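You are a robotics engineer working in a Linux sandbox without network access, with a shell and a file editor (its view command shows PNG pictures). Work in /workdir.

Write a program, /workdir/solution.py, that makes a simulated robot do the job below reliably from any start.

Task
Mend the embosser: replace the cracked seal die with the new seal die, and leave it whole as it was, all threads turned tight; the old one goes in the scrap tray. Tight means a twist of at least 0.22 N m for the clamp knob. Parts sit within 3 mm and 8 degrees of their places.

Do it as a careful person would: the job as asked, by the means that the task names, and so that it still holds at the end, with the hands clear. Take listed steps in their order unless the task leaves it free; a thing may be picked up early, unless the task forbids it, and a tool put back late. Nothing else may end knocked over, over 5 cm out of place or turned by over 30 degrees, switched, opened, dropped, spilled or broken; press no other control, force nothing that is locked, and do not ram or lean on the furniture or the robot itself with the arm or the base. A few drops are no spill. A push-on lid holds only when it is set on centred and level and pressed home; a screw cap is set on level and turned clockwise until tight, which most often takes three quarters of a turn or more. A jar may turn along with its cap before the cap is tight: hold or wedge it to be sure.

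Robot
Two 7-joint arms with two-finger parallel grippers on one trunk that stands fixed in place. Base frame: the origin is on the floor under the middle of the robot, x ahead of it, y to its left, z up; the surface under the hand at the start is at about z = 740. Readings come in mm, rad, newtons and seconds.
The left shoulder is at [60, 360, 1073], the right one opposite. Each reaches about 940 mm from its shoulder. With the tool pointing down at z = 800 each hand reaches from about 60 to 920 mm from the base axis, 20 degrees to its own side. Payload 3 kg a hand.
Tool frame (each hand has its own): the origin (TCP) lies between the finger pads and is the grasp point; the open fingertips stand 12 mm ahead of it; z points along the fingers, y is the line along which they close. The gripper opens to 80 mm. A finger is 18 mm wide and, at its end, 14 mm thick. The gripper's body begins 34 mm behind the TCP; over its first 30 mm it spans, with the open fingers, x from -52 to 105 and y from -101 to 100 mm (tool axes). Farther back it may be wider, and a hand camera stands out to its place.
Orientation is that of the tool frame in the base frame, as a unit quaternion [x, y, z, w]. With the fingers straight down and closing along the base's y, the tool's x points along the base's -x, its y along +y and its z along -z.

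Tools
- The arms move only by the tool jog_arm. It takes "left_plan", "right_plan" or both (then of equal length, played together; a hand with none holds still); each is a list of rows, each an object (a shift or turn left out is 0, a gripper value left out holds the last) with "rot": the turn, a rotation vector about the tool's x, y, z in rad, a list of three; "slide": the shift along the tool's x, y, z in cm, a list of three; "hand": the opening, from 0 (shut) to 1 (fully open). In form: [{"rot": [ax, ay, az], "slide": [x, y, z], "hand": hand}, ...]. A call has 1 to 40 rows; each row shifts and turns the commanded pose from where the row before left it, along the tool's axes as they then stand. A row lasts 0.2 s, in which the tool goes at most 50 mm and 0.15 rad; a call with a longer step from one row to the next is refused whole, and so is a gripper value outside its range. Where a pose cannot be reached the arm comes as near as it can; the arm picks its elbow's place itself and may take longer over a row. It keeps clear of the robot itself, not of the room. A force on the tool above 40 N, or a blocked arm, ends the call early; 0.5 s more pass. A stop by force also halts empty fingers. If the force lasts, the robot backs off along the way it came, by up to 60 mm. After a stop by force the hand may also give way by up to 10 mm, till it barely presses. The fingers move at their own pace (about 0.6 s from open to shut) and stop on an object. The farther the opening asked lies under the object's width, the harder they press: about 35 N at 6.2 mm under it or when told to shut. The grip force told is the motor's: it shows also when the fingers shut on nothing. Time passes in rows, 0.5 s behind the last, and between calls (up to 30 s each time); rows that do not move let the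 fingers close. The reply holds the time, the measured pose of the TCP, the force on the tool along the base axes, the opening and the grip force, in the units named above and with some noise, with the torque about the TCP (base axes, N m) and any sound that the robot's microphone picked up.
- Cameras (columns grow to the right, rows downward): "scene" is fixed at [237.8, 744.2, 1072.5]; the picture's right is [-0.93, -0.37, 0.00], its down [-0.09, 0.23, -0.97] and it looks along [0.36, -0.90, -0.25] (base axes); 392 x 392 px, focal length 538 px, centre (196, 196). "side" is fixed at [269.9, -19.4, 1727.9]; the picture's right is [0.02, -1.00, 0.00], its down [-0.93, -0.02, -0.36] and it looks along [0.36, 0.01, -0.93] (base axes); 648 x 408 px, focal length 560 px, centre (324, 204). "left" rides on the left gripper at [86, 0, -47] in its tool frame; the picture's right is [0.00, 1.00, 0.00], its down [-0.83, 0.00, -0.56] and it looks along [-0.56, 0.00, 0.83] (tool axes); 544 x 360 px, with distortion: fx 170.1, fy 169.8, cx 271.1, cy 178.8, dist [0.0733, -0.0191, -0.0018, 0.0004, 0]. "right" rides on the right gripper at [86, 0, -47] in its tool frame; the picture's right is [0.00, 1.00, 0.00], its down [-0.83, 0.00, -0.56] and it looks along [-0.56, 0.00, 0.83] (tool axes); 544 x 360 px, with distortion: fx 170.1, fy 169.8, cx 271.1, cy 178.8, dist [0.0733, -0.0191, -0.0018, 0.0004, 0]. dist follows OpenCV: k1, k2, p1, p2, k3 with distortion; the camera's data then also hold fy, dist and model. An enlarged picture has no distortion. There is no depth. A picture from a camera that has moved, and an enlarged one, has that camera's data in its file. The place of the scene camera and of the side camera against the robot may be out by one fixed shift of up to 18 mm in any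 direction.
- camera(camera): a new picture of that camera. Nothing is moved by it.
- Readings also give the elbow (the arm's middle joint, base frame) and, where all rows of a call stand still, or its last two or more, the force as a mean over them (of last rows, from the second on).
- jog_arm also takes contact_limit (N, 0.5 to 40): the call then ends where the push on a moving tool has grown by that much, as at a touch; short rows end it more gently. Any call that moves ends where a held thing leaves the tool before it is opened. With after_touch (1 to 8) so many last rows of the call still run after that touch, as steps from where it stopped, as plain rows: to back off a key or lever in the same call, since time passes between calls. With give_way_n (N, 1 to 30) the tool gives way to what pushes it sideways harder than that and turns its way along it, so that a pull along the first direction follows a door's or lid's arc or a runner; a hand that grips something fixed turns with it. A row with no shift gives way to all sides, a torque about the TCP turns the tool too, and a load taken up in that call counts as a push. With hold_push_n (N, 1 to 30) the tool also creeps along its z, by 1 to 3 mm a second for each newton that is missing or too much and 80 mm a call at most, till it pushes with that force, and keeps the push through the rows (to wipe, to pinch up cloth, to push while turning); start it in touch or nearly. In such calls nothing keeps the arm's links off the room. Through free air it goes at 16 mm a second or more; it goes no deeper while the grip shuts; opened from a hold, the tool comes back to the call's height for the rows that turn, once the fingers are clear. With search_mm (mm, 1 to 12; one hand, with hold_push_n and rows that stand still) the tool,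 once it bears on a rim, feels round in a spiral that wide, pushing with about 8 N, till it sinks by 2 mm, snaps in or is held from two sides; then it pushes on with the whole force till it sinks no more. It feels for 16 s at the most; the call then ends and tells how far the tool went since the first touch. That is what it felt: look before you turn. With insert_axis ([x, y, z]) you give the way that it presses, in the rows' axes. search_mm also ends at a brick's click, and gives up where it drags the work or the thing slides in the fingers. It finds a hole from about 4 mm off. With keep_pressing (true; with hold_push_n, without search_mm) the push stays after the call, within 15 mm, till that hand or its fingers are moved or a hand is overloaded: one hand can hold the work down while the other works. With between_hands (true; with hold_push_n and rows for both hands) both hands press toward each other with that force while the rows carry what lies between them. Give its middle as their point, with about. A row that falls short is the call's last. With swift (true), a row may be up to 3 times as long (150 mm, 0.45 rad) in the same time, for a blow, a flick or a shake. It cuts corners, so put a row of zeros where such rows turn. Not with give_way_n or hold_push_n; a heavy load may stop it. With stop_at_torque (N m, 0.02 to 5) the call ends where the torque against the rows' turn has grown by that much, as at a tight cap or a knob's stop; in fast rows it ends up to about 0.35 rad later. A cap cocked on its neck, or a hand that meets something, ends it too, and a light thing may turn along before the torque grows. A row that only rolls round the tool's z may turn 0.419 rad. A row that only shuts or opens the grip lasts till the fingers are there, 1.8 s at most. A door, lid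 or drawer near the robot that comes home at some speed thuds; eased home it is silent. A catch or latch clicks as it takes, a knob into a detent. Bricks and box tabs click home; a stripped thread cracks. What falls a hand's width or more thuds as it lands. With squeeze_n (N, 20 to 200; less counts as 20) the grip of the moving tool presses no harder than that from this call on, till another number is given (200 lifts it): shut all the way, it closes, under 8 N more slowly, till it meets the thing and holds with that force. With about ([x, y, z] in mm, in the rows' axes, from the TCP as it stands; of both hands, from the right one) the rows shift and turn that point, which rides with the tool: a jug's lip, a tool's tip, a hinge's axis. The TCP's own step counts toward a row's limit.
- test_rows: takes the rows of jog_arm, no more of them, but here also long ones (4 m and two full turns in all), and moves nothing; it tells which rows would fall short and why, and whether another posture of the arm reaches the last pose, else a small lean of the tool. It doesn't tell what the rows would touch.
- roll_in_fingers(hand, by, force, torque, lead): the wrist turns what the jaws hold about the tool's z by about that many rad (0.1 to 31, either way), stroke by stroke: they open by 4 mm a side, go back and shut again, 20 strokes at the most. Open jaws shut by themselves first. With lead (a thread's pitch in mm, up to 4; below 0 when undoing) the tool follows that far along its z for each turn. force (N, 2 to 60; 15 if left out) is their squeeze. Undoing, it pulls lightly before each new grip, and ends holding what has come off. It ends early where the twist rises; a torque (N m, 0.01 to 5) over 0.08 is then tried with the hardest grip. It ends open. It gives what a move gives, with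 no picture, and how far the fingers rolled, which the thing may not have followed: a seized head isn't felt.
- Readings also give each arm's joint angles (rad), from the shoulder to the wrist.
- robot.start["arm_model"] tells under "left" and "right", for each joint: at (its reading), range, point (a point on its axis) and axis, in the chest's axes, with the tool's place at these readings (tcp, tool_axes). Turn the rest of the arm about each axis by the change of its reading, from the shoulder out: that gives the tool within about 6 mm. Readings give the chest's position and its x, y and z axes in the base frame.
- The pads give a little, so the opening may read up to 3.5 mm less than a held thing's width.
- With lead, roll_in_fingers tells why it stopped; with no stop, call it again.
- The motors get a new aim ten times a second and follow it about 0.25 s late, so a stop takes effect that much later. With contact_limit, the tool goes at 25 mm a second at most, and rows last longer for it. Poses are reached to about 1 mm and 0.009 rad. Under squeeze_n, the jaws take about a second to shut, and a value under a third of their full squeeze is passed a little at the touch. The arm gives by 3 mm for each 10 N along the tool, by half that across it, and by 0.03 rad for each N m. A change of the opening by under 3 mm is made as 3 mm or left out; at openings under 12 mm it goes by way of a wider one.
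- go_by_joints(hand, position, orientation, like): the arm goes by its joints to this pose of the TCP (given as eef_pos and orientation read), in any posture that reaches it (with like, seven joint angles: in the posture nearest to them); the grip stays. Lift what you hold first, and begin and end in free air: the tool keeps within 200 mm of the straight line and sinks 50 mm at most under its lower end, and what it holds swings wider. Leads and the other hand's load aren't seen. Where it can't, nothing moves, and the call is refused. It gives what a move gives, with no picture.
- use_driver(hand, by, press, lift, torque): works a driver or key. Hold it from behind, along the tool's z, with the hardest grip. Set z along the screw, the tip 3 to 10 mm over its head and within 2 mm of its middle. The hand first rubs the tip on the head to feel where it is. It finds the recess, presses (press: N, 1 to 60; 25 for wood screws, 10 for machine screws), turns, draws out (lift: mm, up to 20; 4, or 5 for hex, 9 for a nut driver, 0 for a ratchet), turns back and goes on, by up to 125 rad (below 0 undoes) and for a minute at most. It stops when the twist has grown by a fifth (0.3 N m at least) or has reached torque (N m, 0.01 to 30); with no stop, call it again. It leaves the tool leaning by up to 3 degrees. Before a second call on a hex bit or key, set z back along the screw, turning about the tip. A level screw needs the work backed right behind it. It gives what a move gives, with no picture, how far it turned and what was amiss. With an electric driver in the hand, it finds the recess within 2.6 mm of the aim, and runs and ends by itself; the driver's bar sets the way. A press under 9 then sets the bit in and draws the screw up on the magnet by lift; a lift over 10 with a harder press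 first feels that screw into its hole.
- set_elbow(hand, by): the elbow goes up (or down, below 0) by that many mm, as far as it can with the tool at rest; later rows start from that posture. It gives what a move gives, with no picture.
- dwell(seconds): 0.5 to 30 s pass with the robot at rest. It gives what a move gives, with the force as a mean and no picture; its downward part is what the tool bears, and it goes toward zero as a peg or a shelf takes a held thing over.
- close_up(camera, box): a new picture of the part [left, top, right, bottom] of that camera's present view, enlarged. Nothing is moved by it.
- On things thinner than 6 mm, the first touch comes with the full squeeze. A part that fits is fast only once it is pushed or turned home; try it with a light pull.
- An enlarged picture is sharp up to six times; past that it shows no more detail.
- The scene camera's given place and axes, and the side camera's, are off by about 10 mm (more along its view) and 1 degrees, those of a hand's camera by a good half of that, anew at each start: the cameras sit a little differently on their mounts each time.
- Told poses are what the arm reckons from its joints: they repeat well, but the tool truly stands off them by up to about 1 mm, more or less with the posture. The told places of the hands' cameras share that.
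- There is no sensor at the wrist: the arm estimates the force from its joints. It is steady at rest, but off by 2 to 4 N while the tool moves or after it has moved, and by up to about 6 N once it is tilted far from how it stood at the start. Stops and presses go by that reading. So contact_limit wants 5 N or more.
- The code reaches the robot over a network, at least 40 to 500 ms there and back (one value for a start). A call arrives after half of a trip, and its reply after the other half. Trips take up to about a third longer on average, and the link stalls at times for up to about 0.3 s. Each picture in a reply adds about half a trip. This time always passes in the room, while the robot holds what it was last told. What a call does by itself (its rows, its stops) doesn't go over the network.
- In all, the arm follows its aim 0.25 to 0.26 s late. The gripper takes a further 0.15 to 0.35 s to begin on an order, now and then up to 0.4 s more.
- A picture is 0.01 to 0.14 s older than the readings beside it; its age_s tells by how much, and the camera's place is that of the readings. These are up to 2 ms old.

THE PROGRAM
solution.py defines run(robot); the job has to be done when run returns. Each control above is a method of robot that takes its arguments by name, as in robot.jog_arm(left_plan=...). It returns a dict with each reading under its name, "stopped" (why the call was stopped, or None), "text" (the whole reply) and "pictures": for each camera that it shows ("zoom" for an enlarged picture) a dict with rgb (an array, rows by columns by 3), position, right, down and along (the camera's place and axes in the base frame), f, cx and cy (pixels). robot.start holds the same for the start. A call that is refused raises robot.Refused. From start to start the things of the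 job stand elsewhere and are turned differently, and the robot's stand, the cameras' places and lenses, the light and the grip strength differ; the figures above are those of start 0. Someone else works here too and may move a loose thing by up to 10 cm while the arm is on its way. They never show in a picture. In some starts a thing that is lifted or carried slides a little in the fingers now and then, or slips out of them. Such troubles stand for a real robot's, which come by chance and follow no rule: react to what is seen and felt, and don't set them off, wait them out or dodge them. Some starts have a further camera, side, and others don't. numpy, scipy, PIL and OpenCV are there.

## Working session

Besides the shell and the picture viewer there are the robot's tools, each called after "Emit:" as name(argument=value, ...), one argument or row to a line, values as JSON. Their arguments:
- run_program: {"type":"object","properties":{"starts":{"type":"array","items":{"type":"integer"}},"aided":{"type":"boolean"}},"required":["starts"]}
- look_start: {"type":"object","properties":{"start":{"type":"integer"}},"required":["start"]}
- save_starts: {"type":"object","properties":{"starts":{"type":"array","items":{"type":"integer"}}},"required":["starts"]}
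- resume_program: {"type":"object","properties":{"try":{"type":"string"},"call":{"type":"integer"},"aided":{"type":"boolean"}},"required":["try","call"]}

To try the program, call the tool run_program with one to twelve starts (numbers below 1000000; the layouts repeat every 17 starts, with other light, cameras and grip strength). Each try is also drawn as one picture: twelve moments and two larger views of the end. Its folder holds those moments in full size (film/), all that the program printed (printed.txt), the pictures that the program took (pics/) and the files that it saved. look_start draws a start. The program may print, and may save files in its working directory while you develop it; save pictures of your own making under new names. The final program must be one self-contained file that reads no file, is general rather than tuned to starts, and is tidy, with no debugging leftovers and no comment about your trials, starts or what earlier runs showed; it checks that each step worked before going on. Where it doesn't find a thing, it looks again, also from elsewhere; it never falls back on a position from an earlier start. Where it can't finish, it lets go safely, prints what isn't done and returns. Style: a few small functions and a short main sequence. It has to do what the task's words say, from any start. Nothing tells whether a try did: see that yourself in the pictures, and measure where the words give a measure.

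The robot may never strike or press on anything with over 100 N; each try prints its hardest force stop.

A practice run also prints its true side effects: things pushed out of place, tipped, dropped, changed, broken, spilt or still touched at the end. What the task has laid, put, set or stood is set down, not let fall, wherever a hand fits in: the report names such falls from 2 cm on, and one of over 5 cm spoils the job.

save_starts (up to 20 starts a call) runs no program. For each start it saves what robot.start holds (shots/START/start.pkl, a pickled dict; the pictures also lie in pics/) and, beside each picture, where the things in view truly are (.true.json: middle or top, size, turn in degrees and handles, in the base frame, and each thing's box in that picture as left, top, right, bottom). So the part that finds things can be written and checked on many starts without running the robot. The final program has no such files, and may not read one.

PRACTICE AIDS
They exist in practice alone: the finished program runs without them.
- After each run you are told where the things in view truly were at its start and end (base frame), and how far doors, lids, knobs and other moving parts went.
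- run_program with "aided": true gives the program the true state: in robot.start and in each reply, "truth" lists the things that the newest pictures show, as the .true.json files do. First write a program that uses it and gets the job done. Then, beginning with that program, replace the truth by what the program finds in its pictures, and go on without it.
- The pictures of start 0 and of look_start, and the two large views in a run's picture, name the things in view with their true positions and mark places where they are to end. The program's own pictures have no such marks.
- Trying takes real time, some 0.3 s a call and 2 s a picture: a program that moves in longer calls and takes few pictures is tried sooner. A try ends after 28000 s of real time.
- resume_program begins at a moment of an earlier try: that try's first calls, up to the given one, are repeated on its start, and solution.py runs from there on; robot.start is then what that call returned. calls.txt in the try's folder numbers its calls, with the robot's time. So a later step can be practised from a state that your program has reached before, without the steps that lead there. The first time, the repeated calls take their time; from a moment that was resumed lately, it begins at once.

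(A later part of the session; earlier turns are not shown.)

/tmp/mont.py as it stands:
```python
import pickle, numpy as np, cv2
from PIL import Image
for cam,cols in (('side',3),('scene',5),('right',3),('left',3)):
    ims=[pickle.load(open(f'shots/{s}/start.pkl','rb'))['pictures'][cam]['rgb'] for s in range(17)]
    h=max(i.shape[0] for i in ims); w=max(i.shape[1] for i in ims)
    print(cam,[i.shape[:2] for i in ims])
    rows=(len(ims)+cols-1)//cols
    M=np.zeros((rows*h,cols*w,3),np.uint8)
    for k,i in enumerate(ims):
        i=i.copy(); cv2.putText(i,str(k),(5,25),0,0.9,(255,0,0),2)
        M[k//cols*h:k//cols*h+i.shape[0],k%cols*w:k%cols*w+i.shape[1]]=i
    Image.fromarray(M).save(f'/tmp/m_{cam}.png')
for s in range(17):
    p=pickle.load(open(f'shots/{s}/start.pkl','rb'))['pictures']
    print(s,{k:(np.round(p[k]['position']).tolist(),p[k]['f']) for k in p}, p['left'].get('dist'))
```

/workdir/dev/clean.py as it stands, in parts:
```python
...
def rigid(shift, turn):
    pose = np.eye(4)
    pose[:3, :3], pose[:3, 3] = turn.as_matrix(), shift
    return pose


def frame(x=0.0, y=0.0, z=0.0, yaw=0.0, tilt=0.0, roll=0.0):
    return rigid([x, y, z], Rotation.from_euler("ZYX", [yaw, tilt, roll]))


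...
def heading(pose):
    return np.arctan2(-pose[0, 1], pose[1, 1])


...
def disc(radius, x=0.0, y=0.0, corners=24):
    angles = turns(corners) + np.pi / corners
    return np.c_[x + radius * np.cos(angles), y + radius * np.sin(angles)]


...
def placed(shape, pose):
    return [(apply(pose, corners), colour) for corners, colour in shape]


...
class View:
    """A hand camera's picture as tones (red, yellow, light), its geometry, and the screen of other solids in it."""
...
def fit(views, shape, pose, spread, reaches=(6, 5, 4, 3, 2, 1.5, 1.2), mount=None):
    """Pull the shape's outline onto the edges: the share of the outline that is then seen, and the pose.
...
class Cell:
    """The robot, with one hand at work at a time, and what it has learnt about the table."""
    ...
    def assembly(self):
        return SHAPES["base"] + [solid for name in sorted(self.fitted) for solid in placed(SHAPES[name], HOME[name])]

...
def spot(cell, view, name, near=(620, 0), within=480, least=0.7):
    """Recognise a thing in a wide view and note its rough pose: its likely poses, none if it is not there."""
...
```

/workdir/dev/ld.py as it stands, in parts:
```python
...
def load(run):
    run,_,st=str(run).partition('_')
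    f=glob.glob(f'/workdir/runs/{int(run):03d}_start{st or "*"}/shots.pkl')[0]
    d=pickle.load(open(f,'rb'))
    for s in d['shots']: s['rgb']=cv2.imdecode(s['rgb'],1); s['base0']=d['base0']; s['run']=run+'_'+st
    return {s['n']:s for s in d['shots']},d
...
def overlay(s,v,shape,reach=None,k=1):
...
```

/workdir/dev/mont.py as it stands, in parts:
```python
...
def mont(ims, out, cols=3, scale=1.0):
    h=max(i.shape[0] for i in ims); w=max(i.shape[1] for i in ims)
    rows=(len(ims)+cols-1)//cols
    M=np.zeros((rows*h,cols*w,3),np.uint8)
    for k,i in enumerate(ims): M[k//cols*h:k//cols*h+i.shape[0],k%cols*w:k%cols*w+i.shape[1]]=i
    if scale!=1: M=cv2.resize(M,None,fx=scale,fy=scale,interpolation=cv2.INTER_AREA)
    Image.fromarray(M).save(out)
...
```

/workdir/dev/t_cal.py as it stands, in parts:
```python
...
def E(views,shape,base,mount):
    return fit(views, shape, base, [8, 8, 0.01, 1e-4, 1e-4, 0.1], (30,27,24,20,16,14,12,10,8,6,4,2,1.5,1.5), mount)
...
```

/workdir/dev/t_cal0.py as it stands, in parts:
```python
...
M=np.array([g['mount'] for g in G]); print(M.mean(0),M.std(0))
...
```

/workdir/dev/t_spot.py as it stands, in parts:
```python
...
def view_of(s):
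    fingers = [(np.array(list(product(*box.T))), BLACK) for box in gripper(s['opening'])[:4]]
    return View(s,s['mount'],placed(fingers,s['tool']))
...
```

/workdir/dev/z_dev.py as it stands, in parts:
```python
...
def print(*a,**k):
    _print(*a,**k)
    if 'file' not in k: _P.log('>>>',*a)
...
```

Emit:
run_program(
  starts=[112,113,114,115,116,117,118,119,120,121,122,123],
)

```text
start 112: the program ran to its end; ended at 649 s after 171 calls; force stops 0; side effects: none; picture: runs/041_start112/film.png
truly, at the start (base frame, mm): seal die middle [600.0, -131.0, 748.0], turned 179.0 degrees; embosser head middle [730.0, -150.0, 806.0], turned -90.0 degrees; clamp knob middle [770.0, -150.0, 842.0], turned -90.0 degrees; cracked seal die middle [692.0, -150.0, 768.0], turned -90.0 degrees; scrap tray top [725.0, 130.0, 744.0], turned -90.0 degrees; scrap tray middle [725.0, 130.0, 754.0], turned -90.0 degrees; embosser plunger middle [690.0, -150.0, 815.0], slid to -0.0 (shut 0.0, open 4.0); leaflet middle [988.0, -50.0, 873.0], turned -85.0 degrees
truly, at the end (base frame, mm): seal die middle [692.0, -151.0, 768.0], turned -90.0 degrees; embosser head middle [730.0, -150.0, 806.0], turned -90.0 degrees; clamp knob middle [770.0, -150.0, 842.0], turned -35.0 degrees; cracked seal die middle [727.0, 128.0, 752.0], turned -119.0 degrees; scrap tray top [725.0, 130.0, 744.0], turned -90.0 degrees; embosser plunger middle [690.0, -150.0, 815.0], slid to -0.0 (shut 0.0, open 4.0)
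truly, parts that move: embosser plunger slides from 0 (shut) to 4 (open) mm: -0 at the start, -0 to -0 on the way, -0 at the end
The embosser is mended.

start 113: the program ran to its end; ended at 591 s after 171 calls; force stops 0; side effects: none; picture: runs/041_start113/film.png
truly, at the start (base frame, mm): seal die middle [751.0, 44.0, 748.0], turned -135.0 degrees; embosser head middle [730.0, -100.0, 806.0], turned -90.0 degrees; clamp knob middle [770.0, -100.0, 842.0], turned -90.0 degrees; cracked seal die middle [692.0, -100.0, 768.0], turned -90.0 degrees; scrap tray top [725.0, 180.0, 744.0], turned -90.0 degrees; embosser plunger middle [690.0, -100.0, 815.0], slid to -0.0 (shut 0.0, open 4.0)
truly, at the end (base frame, mm): seal die middle [693.0, -101.0, 768.0], turned -90.0 degrees; embosser head middle [730.0, -100.0, 806.0], turned -90.0 degrees; clamp knob middle [770.0, -100.0, 842.0], turned -165.0 degrees; cracked seal die middle [728.0, 179.0, 752.0], turned -120.0 degrees; scrap tray top [725.0, 180.0, 744.0], turned -90.0 degrees; scrap tray middle [725.0, 180.0, 754.0], turned -90.0 degrees
truly, parts that move: embosser plunger slides from 0 (shut) to 4 (open) mm: -0 at the start, -0 to -0 on the way, -0 at the end
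Trying again: the new die has been moved
Trying again: the knob did not go into its place
The embosser is mended.

start 114: the program ran to its end; ended at 540 s after 131 calls; force stops 0; side effects: none; picture: runs/041_start114/film.png
truly, at the start (base frame, mm): seal die middle [440.0, -74.0, 748.0], turned -60.0 degrees; embosser head middle [580.0, -150.0, 806.0], turned -90.0 degrees; clamp knob middle [620.0, -150.0, 842.0], turned -90.0 degrees; cracked seal die middle [542.0, -150.0, 768.0], turned -90.0 degrees; scrap tray top [575.0, 130.0, 744.0], turned -90.0 degrees; embosser plunger middle [540.0, -150.0, 815.0], slid to -0.0 (shut 0.0, open 4.0); scrap tray middle [575.0, 130.0, 754.0], turned -90.0 degrees; leaflet middle [889.0, -42.0, 873.0], turned -69.0 degrees
truly, at the end (base frame, mm): seal die middle [543.0, -150.0, 768.0], turned -90.0 degrees; embosser head middle [580.0, -150.0, 806.0], turned -90.0 degrees; clamp knob middle [620.0, -150.0, 842.0], turned -171.0 degrees; cracked seal die middle [573.0, 132.0, 752.0], turned 60.0 degrees; scrap tray top [575.0, 130.0, 744.0], turned -90.0 degrees; embosser plunger middle [540.0, -150.0, 815.0], slid to -0.0 (shut 0.0, open 4.0); scrap tray middle [575.0, 130.0, 754.0], turned -90.0 degrees
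truly, parts that move: embosser plunger slides from 0 (shut) to 4 (open) mm: -0 at the start, -0 to -0 on the way, -0 at the end
The embosser is mended.

start 115: the program ran to its end; ended at 781 s after 237 calls; force stops 0; side effects: none; picture: runs/041_start115/film.png
truly, at the start (base frame, mm): seal die middle [722.0, -228.0, 748.0], turned 6.0 degrees; embosser head middle [680.0, -50.0, 806.0], turned -90.0 degrees; clamp knob middle [720.0, -50.0, 842.0], turned -90.0 degrees; cracked seal die middle [642.0, -50.0, 768.0], turned -90.0 degrees; scrap tray top [675.0, 230.0, 744.0], turned -90.0 degrees; scrap tray middle [675.0, 230.0, 754.0], turned -90.0 degrees; embosser plunger middle [640.0, -50.0, 815.0], slid to -0.0 (shut 0.0, open 4.0)
truly, at the end (base frame, mm): seal die middle [642.0, -51.0, 768.0], turned -89.0 degrees; embosser head middle [680.0, -50.0, 806.0], turned -90.0 degrees; clamp knob middle [720.0, -50.0, 842.0], turned 169.0 degrees; cracked seal die middle [673.0, 230.0, 752.0], turned 59.0 degrees; scrap tray top [675.0, 230.0, 744.0], turned -90.0 degrees; scrap tray middle [675.0, 230.0, 754.0], turned -90.0 degrees
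truly, parts that move: embosser plunger slides from 0 (shut) to 4 (open) mm: -0 at the start, -0 to -0 on the way, -0 at the end
Trying again: the old die slipped out of the fingers
Trying again: the head slipped out of the fingers
Trying again: the head could not be measured
The embosser is mended.

start 116: the program ran to its end; ended at 724 s after 212 calls; force stops 0; side effects: none; picture: runs/041_start116/film.png
truly, at the start (base frame, mm): seal die middle [517.0, -133.0, 748.0], turned 104.0 degrees; embosser head middle [630.0, 0.0, 806.0], turned -90.0 degrees; clamp knob middle [670.0, 0.0, 842.0], turned -90.0 degrees; cracked seal die middle [592.0, 0.0, 768.0], turned -90.0 degrees; scrap tray top [625.0, 280.0, 744.0], turned -90.0 degrees; embosser plunger middle [590.0, 0.0, 815.0], slid to -0.0 (shut 0.0, open 4.0); scrap tray middle [625.0, 280.0, 754.0], turned -90.0 degrees; leaflet middle [859.0, 22.0, 873.0], turned -81.0 degrees
truly, at the end (base frame, mm): seal die middle [592.0, 0.0, 768.0], turned -91.0 degrees; embosser head middle [630.0, 0.0, 806.0], turned -90.0 degrees; clamp knob middle [670.0, 0.0, 842.0], turned -170.0 degrees; cracked seal die middle [627.0, 279.0, 752.0], turned -120.0 degrees; scrap tray top [625.0, 280.0, 744.0], turned -90.0 degrees; scrap tray middle [625.0, 280.0, 754.0], turned -90.0 degrees
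truly, parts that move: embosser plunger slides from 0 (shut) to 4 (open) mm: -0 at the start, -0 to -0 on the way, -0 at the end
Trying again: the head slipped out of the fingers
Trying again: the head slipped out of the fingers
The embosser is mended.

start 117: the program ran to its end; ended at 551 s after 148 calls; force stops 0; side effects: none; picture: runs/041_start117/film.png
truly, at the start (base frame, mm): seal die middle [729.0, -302.0, 748.0], turned -66.0 degrees; embosser head middle [630.0, -50.0, 806.0], turned -90.0 degrees; clamp knob middle [670.0, -50.0, 842.0], turned -90.0 degrees; cracked seal die middle [592.0, -50.0, 768.0], turned -90.0 degrees; scrap tray top [625.0, 230.0, 744.0], turned -90.0 degrees; scrap tray middle [625.0, 230.0, 754.0], turned -90.0 degrees; embosser plunger middle [590.0, -50.0, 815.0], slid to -0.0 (shut 0.0, open 4.0)
truly, at the end (base frame, mm): seal die middle [593.0, -49.0, 768.0], turned -90.0 degrees; embosser head middle [630.0, -50.0, 806.0], turned -90.0 degrees; clamp knob middle [670.0, -50.0, 842.0], turned 27.0 degrees; cracked seal die middle [625.0, 229.0, 752.0], turned -120.0 degrees; scrap tray top [625.0, 230.0, 744.0], turned -90.0 degrees; scrap tray middle [625.0, 230.0, 754.0], turned -90.0 degrees
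truly, parts that move: embosser plunger slides from 0 (shut) to 4 (open) mm: -0 at the start, -0 to -0 on the way, -0 at the end
The embosser is mended.

start 118: the program ran to its end; ended at 640 s after 148 calls; force stops 0; side effects: none; picture: runs/041_start118/film.png
truly, at the start (base frame, mm): seal die middle [546.0, -77.0, 748.0], turned 130.0 degrees; embosser head middle [630.0, 50.0, 806.0], turned -90.0 degrees; clamp knob middle [670.0, 50.0, 842.0], turned -90.0 degrees; cracked seal die middle [592.0, 50.0, 768.0], turned -90.0 degrees; scrap tray top [625.0, 330.0, 744.0], turned -90.0 degrees; scrap tray middle [625.0, 330.0, 754.0], turned -90.0 degrees; embosser plunger middle [590.0, 50.0, 815.0], slid to -0.0 (shut 0.0, open 4.0)
truly, at the end (base frame, mm): seal die middle [593.0, 50.0, 768.0], turned -91.0 degrees; embosser head middle [630.0, 50.0, 806.0], turned -90.0 degrees; clamp knob middle [670.0, 50.0, 842.0], turned 34.0 degrees; cracked seal die middle [627.0, 331.0, 752.0], turned -59.0 degrees; scrap tray top [625.0, 330.0, 744.0], turned -90.0 degrees; scrap tray middle [625.0, 330.0, 754.0], turned -90.0 degrees
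truly, parts that move: embosser plunger slides from 0 (shut) to 4 (open) mm: -0 at the start, -0 to -0 on the way, -0 at the end
The embosser is mended.

start 119: the program ran to its end; ended at 610 s after 147 calls; force stops 0; side effects: none; picture: runs/041_start119/film.png
truly, at the start (base frame, mm): seal die middle [587.0, -178.0, 748.0], turned 122.0 degrees; embosser head middle [630.0, -50.0, 806.0], turned -90.0 degrees; clamp knob middle [670.0, -50.0, 842.0], turned -90.0 degrees; cracked seal die middle [592.0, -50.0, 768.0], turned -90.0 degrees; scrap tray top [625.0, 230.0, 744.0], turned -90.0 degrees; embosser plunger middle [590.0, -50.0, 815.0], slid to -0.0 (shut 0.0, open 4.0); scrap tray middle [625.0, 230.0, 754.0], turned -90.0 degrees
truly, at the end (base frame, mm): seal die middle [593.0, -50.0, 768.0], turned -91.0 degrees; embosser head middle [630.0, -50.0, 806.0], turned -90.0 degrees; clamp knob middle [670.0, -50.0, 842.0], turned -145.0 degrees; cracked seal die middle [627.0, 231.0, 752.0], turned -60.0 degrees; scrap tray top [625.0, 230.0, 744.0], turned -90.0 degrees; scrap tray middle [625.0, 230.0, 754.0], turned -90.0 degrees
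truly, parts that move: embosser plunger slides from 0 (shut) to 4 (open) mm: -0 at the start, -0 to -0 on the way, -0 at the end
The embosser is mended.

start 120: the program ran to its end; ended at 766 s after 242 calls; force stops 0; side effects: none; picture: runs/041_start120/film.png
truly, at the start (base frame, mm): seal die middle [793.0, -17.0, 748.0], turned 139.0 degrees; embosser head middle [680.0, -50.0, 806.0], turned -90.0 degrees; clamp knob middle [720.0, -50.0, 842.0], turned -90.0 degrees; cracked seal die middle [642.0, -50.0, 768.0], turned -90.0 degrees; scrap tray top [675.0, 230.0, 744.0], turned -90.0 degrees; scrap tray middle [675.0, 230.0, 754.0], turned -90.0 degrees; embosser plunger middle [640.0, -50.0, 815.0], slid to -0.0 (shut 0.0, open 4.0)
truly, at the end (base frame, mm): seal die middle [643.0, -50.0, 768.0], turned -89.0 degrees; embosser head middle [680.0, -50.0, 806.0], turned -90.0 degrees; clamp knob middle [720.0, -50.0, 842.0], turned -170.0 degrees; cracked seal die middle [678.0, 228.0, 752.0], turned -120.0 degrees; scrap tray top [675.0, 230.0, 744.0], turned -90.0 degrees; scrap tray middle [675.0, 230.0, 754.0], turned -90.0 degrees
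truly, parts that move: embosser plunger slides from 0 (shut) to 4 (open) mm: -0 at the start, -0 to -0 on the way, -0 at the end
Trying again: the new die slipped out of the fingers
Trying again: the new die slipped out of the fingers
Trying again: the new die slipped out of the fingers
Trying again: the new die did not go into its place
The embosser is mended.

start 121: the program ran to its end; ended at 610 s after 168 calls; force stops 0; side effects: none; picture: runs/041_start121/film.png
truly, at the start (base frame, mm): seal die middle [666.0, 124.0, 748.0], turned 116.0 degrees; embosser head middle [730.0, 0.0, 806.0], turned -90.0 degrees; clamp knob middle [770.0, 0.0, 842.0], turned -90.0 degrees; cracked seal die middle [692.0, 0.0, 768.0], turned -90.0 degrees; scrap tray top [725.0, 280.0, 744.0], turned -90.0 degrees; embosser plunger middle [690.0, 0.0, 815.0], slid to -0.0 (shut 0.0, open 4.0); scrap tray middle [725.0, 280.0, 754.0], turned -90.0 degrees
truly, at the end (base frame, mm): seal die middle [693.0, 0.0, 768.0], turned -93.0 degrees; embosser head middle [730.0, 0.0, 806.0], turned -90.0 degrees; clamp knob middle [770.0, 0.0, 842.0], turned -124.0 degrees; cracked seal die middle [724.0, 279.0, 752.0], turned 119.0 degrees; scrap tray top [725.0, 280.0, 744.0], turned -90.0 degrees; scrap tray middle [725.0, 280.0, 754.0], turned -90.0 degrees
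truly, parts that move: embosser plunger slides from 0 (shut) to 4 (open) mm: -0 at the start, -0 to -0 on the way, -0 at the end
Trying again: the embosser's outline does not fit the pictures
Trying again: the embosser's outline does not fit the pictures
The embosser is mended.

start 122: the program ran to its end; ended at 564 s after 155 calls; force stops 0; side effects: none; picture: runs/041_start122/film.png
truly, at the start (base frame, mm): seal die middle [613.0, 100.0, 748.0], turned -98.0 degrees; embosser head middle [680.0, 0.0, 806.0], turned -90.0 degrees; clamp knob middle [720.0, 0.0, 842.0], turned -90.0 degrees; cracked seal die middle [642.0, 0.0, 768.0], turned -90.0 degrees; scrap tray top [675.0, 280.0, 744.0], turned -90.0 degrees; embosser plunger middle [640.0, 0.0, 815.0], slid to -0.0 (shut 0.0, open 4.0); scrap tray middle [675.0, 280.0, 754.0], turned -90.0 degrees
truly, at the end (base frame, mm): seal die middle [643.0, 0.0, 768.0], turned -90.0 degrees; embosser head middle [680.0, 0.0, 806.0], turned -90.0 degrees; clamp knob middle [720.0, 0.0, 842.0], turned -166.0 degrees; cracked seal die middle [679.0, 278.0, 752.0], turned -120.0 degrees; scrap tray top [675.0, 280.0, 744.0], turned -90.0 degrees; scrap tray middle [675.0, 280.0, 754.0], turned -90.0 degrees
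truly, parts that move: embosser plunger slides from 0 (shut) to 4 (open) mm: -0 at the start, -0 to -0 on the way, -0 at the end
Trying again: the new die has been moved
The embosser is mended.

start 123: the program ran to its end; ended at 554 s after 137 calls; force stops 0; side effects: none; picture: runs/041_start123/film.png
truly, at the start (base frame, mm): seal die middle [690.0, -242.0, 748.0], turned 44.0 degrees; embosser head middle [630.0, -150.0, 806.0], turned -90.0 degrees; clamp knob middle [670.0, -150.0, 842.0], turned -90.0 degrees; cracked seal die middle [592.0, -150.0, 768.0], turned -90.0 degrees; scrap tray top [625.0, 130.0, 744.0], turned -90.0 degrees; embosser plunger middle [590.0, -150.0, 815.0], slid to -0.0 (shut 0.0, open 4.0); scrap tray middle [625.0, 130.0, 754.0], turned -90.0 degrees
truly, at the end (base frame, mm): seal die middle [592.0, -150.0, 768.0], turned -90.0 degrees; embosser head middle [630.0, -150.0, 806.0], turned -90.0 degrees; clamp knob middle [670.0, -150.0, 842.0], turned 12.0 degrees; cracked seal die middle [623.0, 131.0, 752.0], turned 60.0 degrees; scrap tray top [625.0, 130.0, 744.0], turned -90.0 degrees; embosser plunger middle [590.0, -150.0, 815.0], slid to -0.0 (shut 0.0, open 4.0); scrap tray middle [625.0, 130.0, 754.0], turned -90.0 degrees
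truly, parts that move: embosser plunger slides from 0 (shut) to 4 (open) mm: -0 at the start, -0 to -0 on the way, -0 at the end
The embosser is mended.
```

```bash
cd /workdir; cp solution.py dev/final_041.py; ls runs/041_start121 runs/041_start121/pics | head -80; cat dev/mont.py; ls runs/041_start120/pics | grep png | tr '\n' ' '
```

```text
runs/041_start121:
calls.txt
film
film.png
pics
printed.txt
solution.py

runs/041_start121/pics:
000_left.json
000_left.png
000_right.json
000_right.png
000_scene.json
000_scene.png
000_side.json
000_side.png
001_left.json
001_left.png
002_right.json
002_right.png
006_right.json
006_right.png
007_zoom.json
007_zoom.png
009_zoom.json
009_zoom.png
012_zoom.json
012_zoom.png
014_zoom.json
014_zoom.png
018_right.json
018_right.png
019_zoom.json
019_zoom.png
021_zoom.json
021_zoom.png
024_zoom.json
024_zoom.png
026_zoom.json
026_zoom.png
030_right.json
030_right.png
031_zoom.json
031_zoom.png
033_zoom.json
033_zoom.png
036_zoom.json
036_zoom.png
038_zoom.json
038_zoom.png
055_zoom.json
055_zoom.png
061_zoom.json
061_zoom.png
074_zoom.json
074_zoom.png
079_zoom.json
079_zoom.png
084_left.json
084_left.png
085_zoom.json
085_zoom.png
087_zoom.json
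087_zoom.png
089_zoom.json
089_zoom.png
091_zoom.json
091_zoom.png
093_left.json
093_left.png
094_zoom.json
094_zoom.png
106_zoom.json
106_zoom.png
107_zoom.json
107_zoom.png
112_zoom.json
112_zoom.png
113_zoom.json
import sys, numpy as np, cv2
from PIL import Image
def mont(ims, out, cols=3, scale=1.0):
    h=max(i.shape[0] for i in ims); w=max(i.shape[1] for i in ims)
    rows=(len(ims)+cols-1)//cols
    M=np.zeros((rows*h,cols*w,3),np.uint8)
    for k,i in enumerate(ims): M[k//cols*h:k//cols*h+i.shape[0],k%cols*w:k%cols*w+i.shape[1]]=i
    if scale!=1: M=cv2.resize(M,None,fx=scale,fy=scale,interpolation=cv2.INTER_AREA)
    Image.fromarray(M).save(out)
if __name__=='__main__':
    cols=int(sys.argv[1]); ims=[]
    for f in sys.argv[2:]:
        i=np.array(Image.open(f).convert('RGB')); cv2.putText(i,f.split('/')[-1][:-4],(3,14),0,0.5,(255,255,0),1); ims.append(i)
    mont(ims,'/tmp/m.png',cols)
000_left.png 000_right.png 000_scene.png 000_side.png 001_left.png 002_right.png 006_right.png 007_zoom.png 009_zoom.png 012_zoom.png 014_zoom.png 033_zoom.png 038_zoom.png 052_zoom.png 057_zoom.png 062_left.png 063_zoom.png 065_zoom.png 067_zoom.png 069_zoom.png 072_left.png 073_zoom.png 084_zoom.png 085_zoom.png 090_zoom.png 091_zoom.png 097_right.png 098_zoom.png 102_zoom.png 111_zoom.png 116_zoom.png 120_right.png 121_zoom.png 125_zoom.png 136_right.png 138_right.png 140_zoom.png 142_zoom.png 144_zoom.png 151_zoom.png 161_left.png 163_zoom.png 165_zoom.png 167_zoom.png 172_zoom.png 180_left.png 182_zoom.png 184_zoom.png 187_zoom.png 191_zoom.png 200_zoom.png 212_zoom.png 217_zoom.png 219_left.png 220_zoom.png 224_zoom.png 231_zoom.png 239_zoom.png 243_right.png 244_zoom.png 248_zoom.png 257_zoom.png 268_zoom.png 
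```

View /workdir/runs/041_start120/film.png

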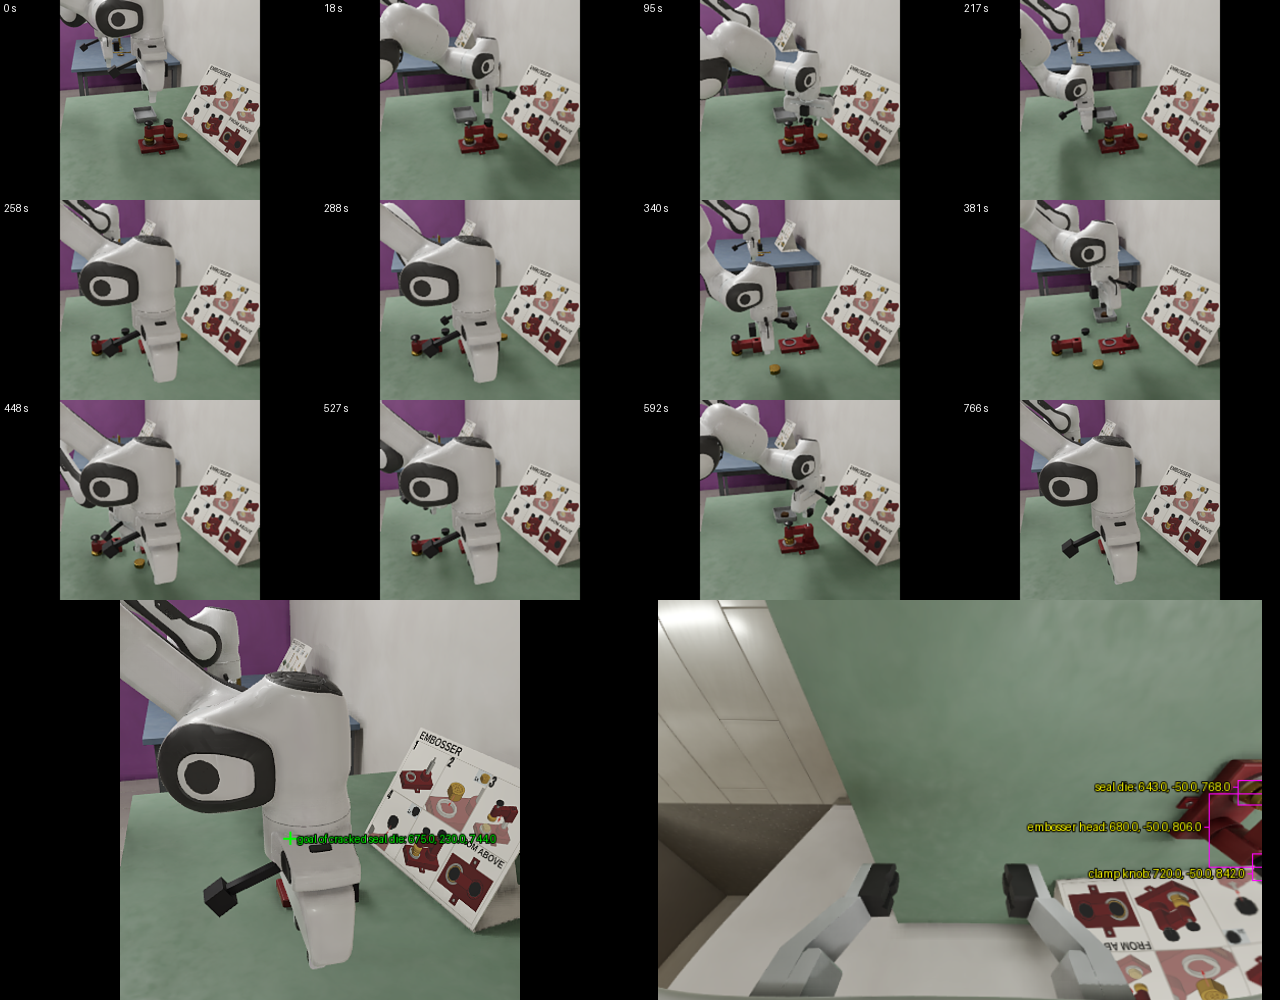

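```bash
cd /workdir/runs; python3 ../dev/mont.py 3 041_start120/pics/{217,239,268}_zoom.png 041_start121/pics/{001_left,002_right,006_right,007_zoom,009_zoom,012_zoom,014_zoom,031_zoom,033_zoom}.png
```

```text
(no output)
```

View /tmp/m.png

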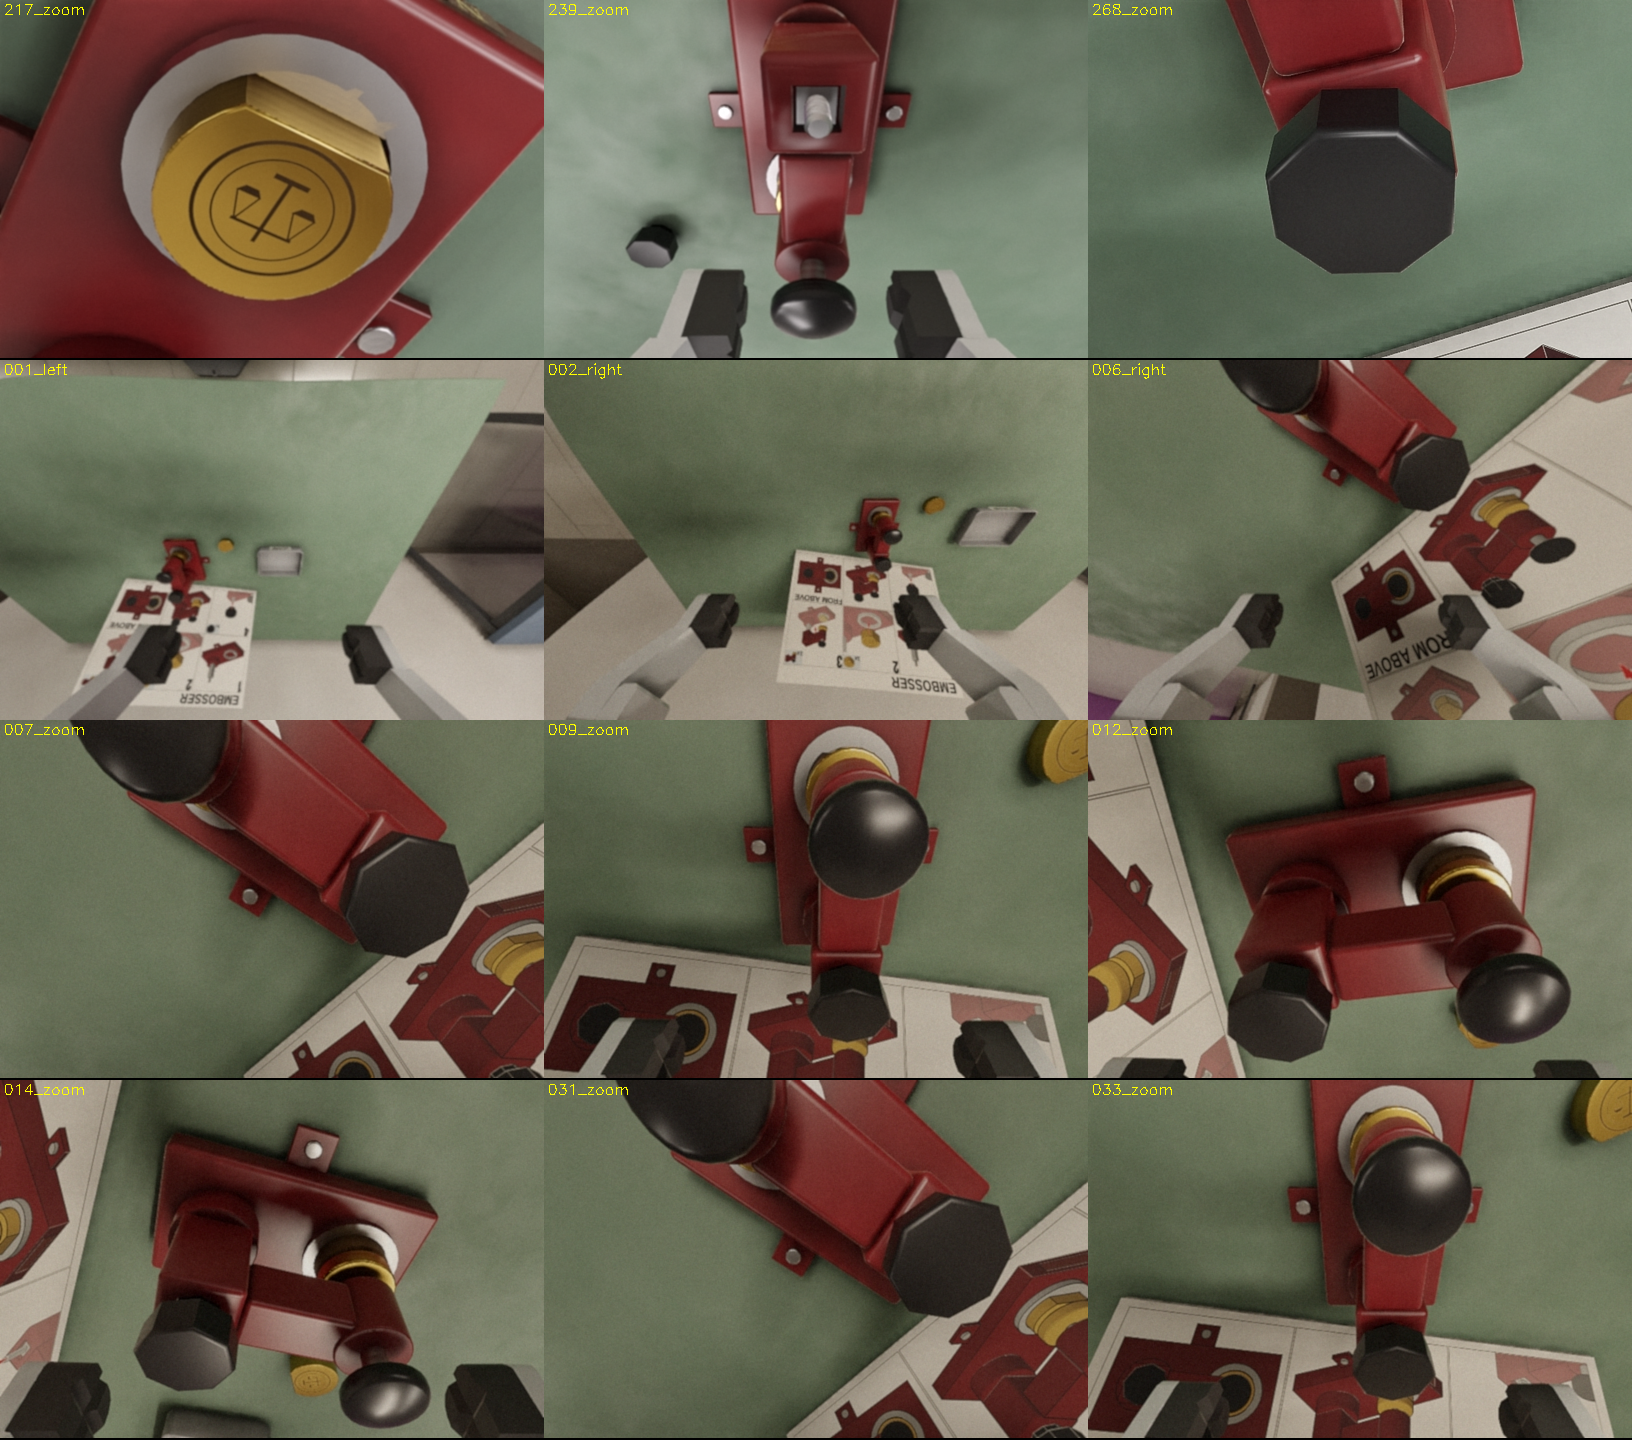

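```bash
cd /workdir; cat runs/041_start121/pics/006_right.json; echo; cat runs/041_start121/pics/007_zoom.json; echo; cat runs/041_start121/pics/000_right.json; echo; cat dev/t_cal.py; cat dev/t_cal0.py
```

```text
{"position": [722.9, 10.0, 946.9], "right": [0.8417, 0.5401, -0.0044], "down": [0.4497, -0.6963, 0.5594], "along": [0.2991, -0.4728, -0.8289], "f": 170.1, "cx": 271.1, "cy": 178.8, "fy": 169.8, "dist": [0.0733, -0.0191, -0.0018, 0.0004, 0], "model": "radial", "age_s": 0.04}
{"position": [722.9, 10.0, 947.5], "right": [0.8412, 0.5407, -0.0024], "down": [0.4492, -0.6966, 0.5595], "along": [0.3009, -0.4716, -0.8289], "f": 285.9, "cx": 291.1, "cy": 284.1, "age_s": 0.043}
{"position": [488.6, -153.5, 1145.3], "right": [0.0002, 1.0, -0.0001], "down": [0.8289, -0.0003, 0.5593], "along": [0.5593, -0.0002, -0.8289], "f": 170.1, "cx": 271.1, "cy": 178.8, "fy": 169.8, "dist": [0.0733, -0.0191, -0.0018, 0.0004, 0], "model": "radial", "age_s": 0.039}
import sys; sys.path.insert(0,'/workdir/dev')
from t_spot import *
G=pickle.load(open('/tmp/cal.pkl','rb'))
def old(views,shape,base,mount):
    _, rough = best_fit(views, shape, [base @ frame(yaw=yaw) for yaw in (-0.1, 0, 0.1)],[15, 15, 0.01, 1e-4, 1e-4, 0.3], (16, 12, 10, 7))
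    return fit(views, shape, rough, FLAT, (10, 7, 4, 2, 1.5, 1.5), mount)
def A(views,shape,base,mount):
    return fit(views, shape, base, [15, 15, 0.01, 1e-4, 1e-4, 0.3], (20,16,12,10,8,6,4,2,1.5,1.5), mount)
def B(views,shape,base,mount):
    return fit(views, shape, base, FLAT, (16,16,14,12,10,8,6,4,2,1.5,1.5), mount)
def D(views,shape,base,mount):
    return fit(views, shape, base, [8, 8, 0.01, 1e-4, 1e-4, 0.05], (24,20,16,14,12,10,8,6,4,2,1.5,1.5), mount)
def E(views,shape,base,mount):
    return fit(views, shape, base, [8, 8, 0.01, 1e-4, 1e-4, 0.1], (30,27,24,20,16,14,12,10,8,6,4,2,1.5,1.5), mount)
def F(views,shape,base,mount):
    for first in (24,34,14):
        r=fit(views, shape, base, [8, 8, 0.01, 1e-4, 1e-4, 0.1], np.r_[np.linspace(first,6,8),4,3,2,1.5,1.5], mount)
        if r[0]>0.7: break
    return r
algs={k:globals()[k] for k in sys.argv[2:]}
k=float(sys.argv[1]); rng=np.random.default_rng(int(k*10)); res={a:[] for a in algs}
for g in G:
    S=g['shots'][1:]; shape=assembly(S[0]['fitted'])
    err=g['mount'] if k==0 else k*rng.normal(size=6)*[3.7,3.7,7,.006,.006,.006]
    views=[view_of(dict(s,mount=np.zeros(6))) for s in S]
    mount=np.zeros(6)
    for v in views: v.told=v.told@screw(g['mount'])@inv(screw(err)); v.mount=mount
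    base=S[0]['base'] if not g['first'] or k==0 else g['base']@frame(*rng.normal(size=2)*5*k,0,rng.normal()*0.03)
    line=[]
    for a,f in algs.items():
        mount[:]=0; t=time.time(); seen,b=f(views,shape,base,mount)
        e=apart(b,g['base'])[0]; res[a].append((seen>0.5 and e<1.5, seen>0.5 and e>=1.5)); line.append('%s %.2f %.1f'%(a,seen,e))
    if not all(r[-1][0] for r in res.values()): print(g['key'],g['first'],np.round(err[:3],1),line,flush=True)
for a in algs: print(a,np.sum(res[a],0),len(G))
import sys; sys.path.insert(0,'/workdir/dev')
from t_spot import *
G=[]
for f in sorted(glob.glob('/workdir/runs/02[2-7]_*/shots.pkl')+glob.glob('/workdir/runs/031_*/shots.pkl')):
    m=re.search(r'/0(\d+)_start(\d+)',f)
    try: S,d=load(m[1]+'_'+m[2])
    except Exception as e: print(f,e); continue
    cur=[]; grp=[]
    ns=sorted(S)
    for n in ns:
        s=S[n]
        if 'calibrate' in s['stack'][-3:] :
            if 'dist' in s: cur=[s]
            elif cur:
                cur.append(s)
                if len(cur)==5: grp.append(cur); cur=[]
    for g in grp:
        later=[S[n] for n in ns if n>g[-1]['n'] and S[n]['hand']==g[0]['hand'] and S[n]['mount'].any()]
        if not later: continue
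        key=(m[2],g[0]['hand'])
        if key in [x['key'] for x in G] and m[1]!='31': continue
        G.append(dict(key=key,run=m[1],shots=[{k:s[k] for k in s if k not in('truth',)} for s in g],mount=later[0]['mount'],base=later[0]['base'],first=g[0]['n']<12))
print(len(G)); pickle.dump(G,open('/tmp/cal.pkl','wb'))
M=np.array([g['mount'] for g in G]); print(M.mean(0),M.std(0))
for g in G: print(g['key'],g['run'],g['first'],np.round(g['mount'][:3],1),np.round((g['shots'][1]['base']-g['base'])[:3,3],1),np.round(np.degrees(wrap(heading(g['shots'][1]['base'])-heading(g['base'])))))
```

```bash
cd /workdir; cat > dev/pj.py <<'EOF'
# replay helpers for the pictures of an unaided (clean) try
import sys; sys.path.insert(0,'/workdir/dev')
from t_spot import *
import json, warnings; warnings.simplefilter('ignore')
from PIL import Image
CAM=rigid([86,0,-47],Rotation.from_matrix(np.array([[0,1,0],[-0.8289,0,-0.5593],[-0.5593,0,0.8289]]).T))
def pic(run,n,opening=80):
    f=[f for f in glob.glob(f'/workdir/runs/{run}/pics/{n:03d}_*.json') if 'true' not in f][0]
    s=json.load(open(f)); s['rgb']=np.array(Image.open(f[:-4]+'png').convert('RGB'))
    s.update(mount=np.zeros(6),opening=opening,run=run,n=n,hand='right'); s['tool']=View(s,s['mount']).told@inv(CAM)
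    return s
def blank():
    class R: start={}
    return Cell(R())
EOF
cat > /tmp/e.py <<'EOF'
import sys; sys.path.insert(0,'/workdir/dev')
from pj import *
run='041_start121'; c=blank()
def sh(): return np.round(c.base[:2,3],1),round(np.degrees(heading(c.base)),1)
spot(c,view_of(pic(run,2)),'base'); print('survey right',last,sh())
spot(c,view_of(pic(run,1)),'base'); print('survey left',last,sh())
ims=[]
for k,ns in enumerate([(6,7,9,12,14),(18,19,21,24,26),(30,31,33,36,38)]):
    rough=c.base
    if spot(c,view_of(pic(run,ns[0])),'base',rough[:2,3],80) and k==0: c.base=frame(*c.base[:3,3],heading(rough))
    print('respot',last,sh())
    S=[pic(run,n) for n in ns[1:]]; mount=np.zeros(6); V=[view_of(dict(s,mount=mount)) for s in S]
    if k==0: ims+=[overlay(s,v,placed(c.assembly(),c.base)) for s,v in zip(S,V)]
    seen,b=fit(V,c.assembly(),c.base,[8,8,.01,1e-4,1e-4,.1],(30,27,24,20,16,14,12,10,8,6,4,2,1.5,1.5),mount)
    print(seen,np.round(b[:2,3],1),np.degrees(heading(b)),np.round(mount[:3],1),np.round(np.degrees(mount[3:]),2))
    if k!=1: ims+=[overlay(s,v,placed(c.assembly(),b)) for s,v in zip(S,V)]
mont(ims,'/tmp/m.png',4,0.8)
EOF
python3 /tmp/e.py
```

```text
survey right [0.782545268535614] (array([723.6,   7.3]), np.float64(-0.0))
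survey left [0.7445060610771179] (array([738.1, -14.1]), np.float64(-0.0))
respot [0.5940693020820618] (array([738.1, -14.1]), np.float64(-0.0))
0.340956340956341 [733.6  -4.9] 2.7726638299109188 [-9.8  3.6  7.6] [ 0.59  1.42 -2.64]
respot [0.5981230735778809] (array([738.1, -14.1]), np.float64(-0.0))
0.3541666666666667 [733.8  -5.3] 2.649627475280121 [-9.9  3.7  6.8] [ 0.68  1.34 -2.74]
respot [0.5993183255195618] (array([738.1, -14.1]), np.float64(-0.0))
0.7784476262245666 [7.294e+02 2.000e-01] -0.2057794147479051 [-0.2  5.   9.6] [-0.2  -0.34 -0.19]
```

View /tmp/m.png

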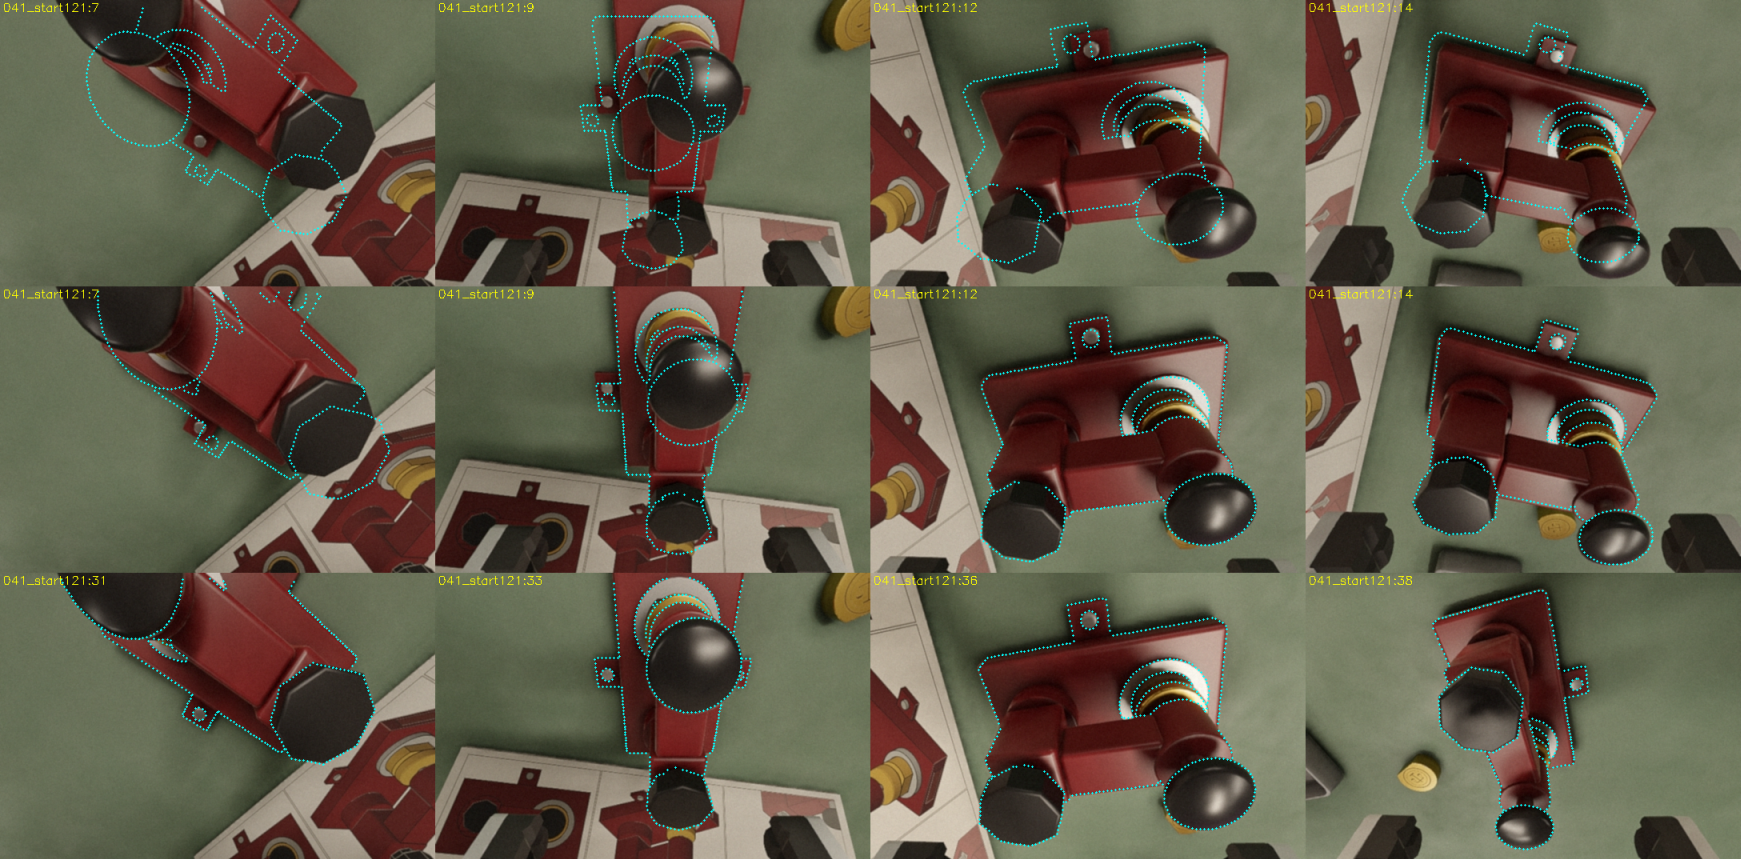

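```bash
cd /workdir; cat >> /tmp/e.py <<'EOF'
for ns in [(7,9,12,14),(19,21,24,26)]:
    S=[pic(run,n) for n in ns]; mount=np.zeros(6); V=[view_of(dict(s,mount=mount)) for s in S]
    print([round(float(fit(V,c.assembly(),frame(*sh_)@c.base,[8,8,.01,1e-4,1e-4,.1],(30,27,24,20,16,14,12,10,8,6,4,2,1.5,1.5),mount)[0]),2) for sh_ in [(0,0),*disc(14,corners=6)]])
EOF
python3 /tmp/e.py | tail -2; sed -i "s#glob.glob('/workdir/runs/031_\*/shots.pkl')#glob.glob('/workdir/runs/03[158]_*/shots.pkl')#" dev/t_cal0.py; python3 dev/t_cal0.py | head -3; python3 - <<'EOF'
s=open('/workdir/dev/t_cal.py').read()
s=s.replace("algs={k","""def M(views,shape,base,mount):
    for shift in [(0,0),*disc(14,corners=6)]:
        r=E(views,shape,frame(*shift)@base,mount)
        if r[0]>0.6: break
    return r
algs={k""").replace("seen>0.5","seen>0.6").replace("for g in G:","G=[g for g in G if g['first']]\nfor g in G:")
open('/workdir/dev/t_cal.py','w').write(s)
EOF
(OMP_NUM_THREADS=1 python3 dev/t_cal.py 2 E M > /tmp/k2.txt &  OMP_NUM_THREADS=1 python3 dev/t_cal.py 1.5 E M > /tmp/k15.txt; wait); cat /tmp/k15.txt /tmp/k2.txt
```

```text
[0.34, 0.33, 0.78, 0.77, 0.77, 0.2, 0.3]
[0.35, 0.37, 0.79, 0.79, 0.79, 0.22, 0.31]
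81
[-9.59047542e-01 -5.04051820e-01  1.66936804e-01 -5.86428155e-04
 -6.72459837e-04  1.53614011e-03] [3.98557399e+00 3.60879747e+00 6.77078876e+00 5.36491152e-03
E [40  0] 40
M [40  0] 40
('43', 'right') True [-15.1  -4.9 -34.7] ['E 0.07 15.1', 'M 0.85 0.0']
E [39  0] 40
M [40  0] 40
```

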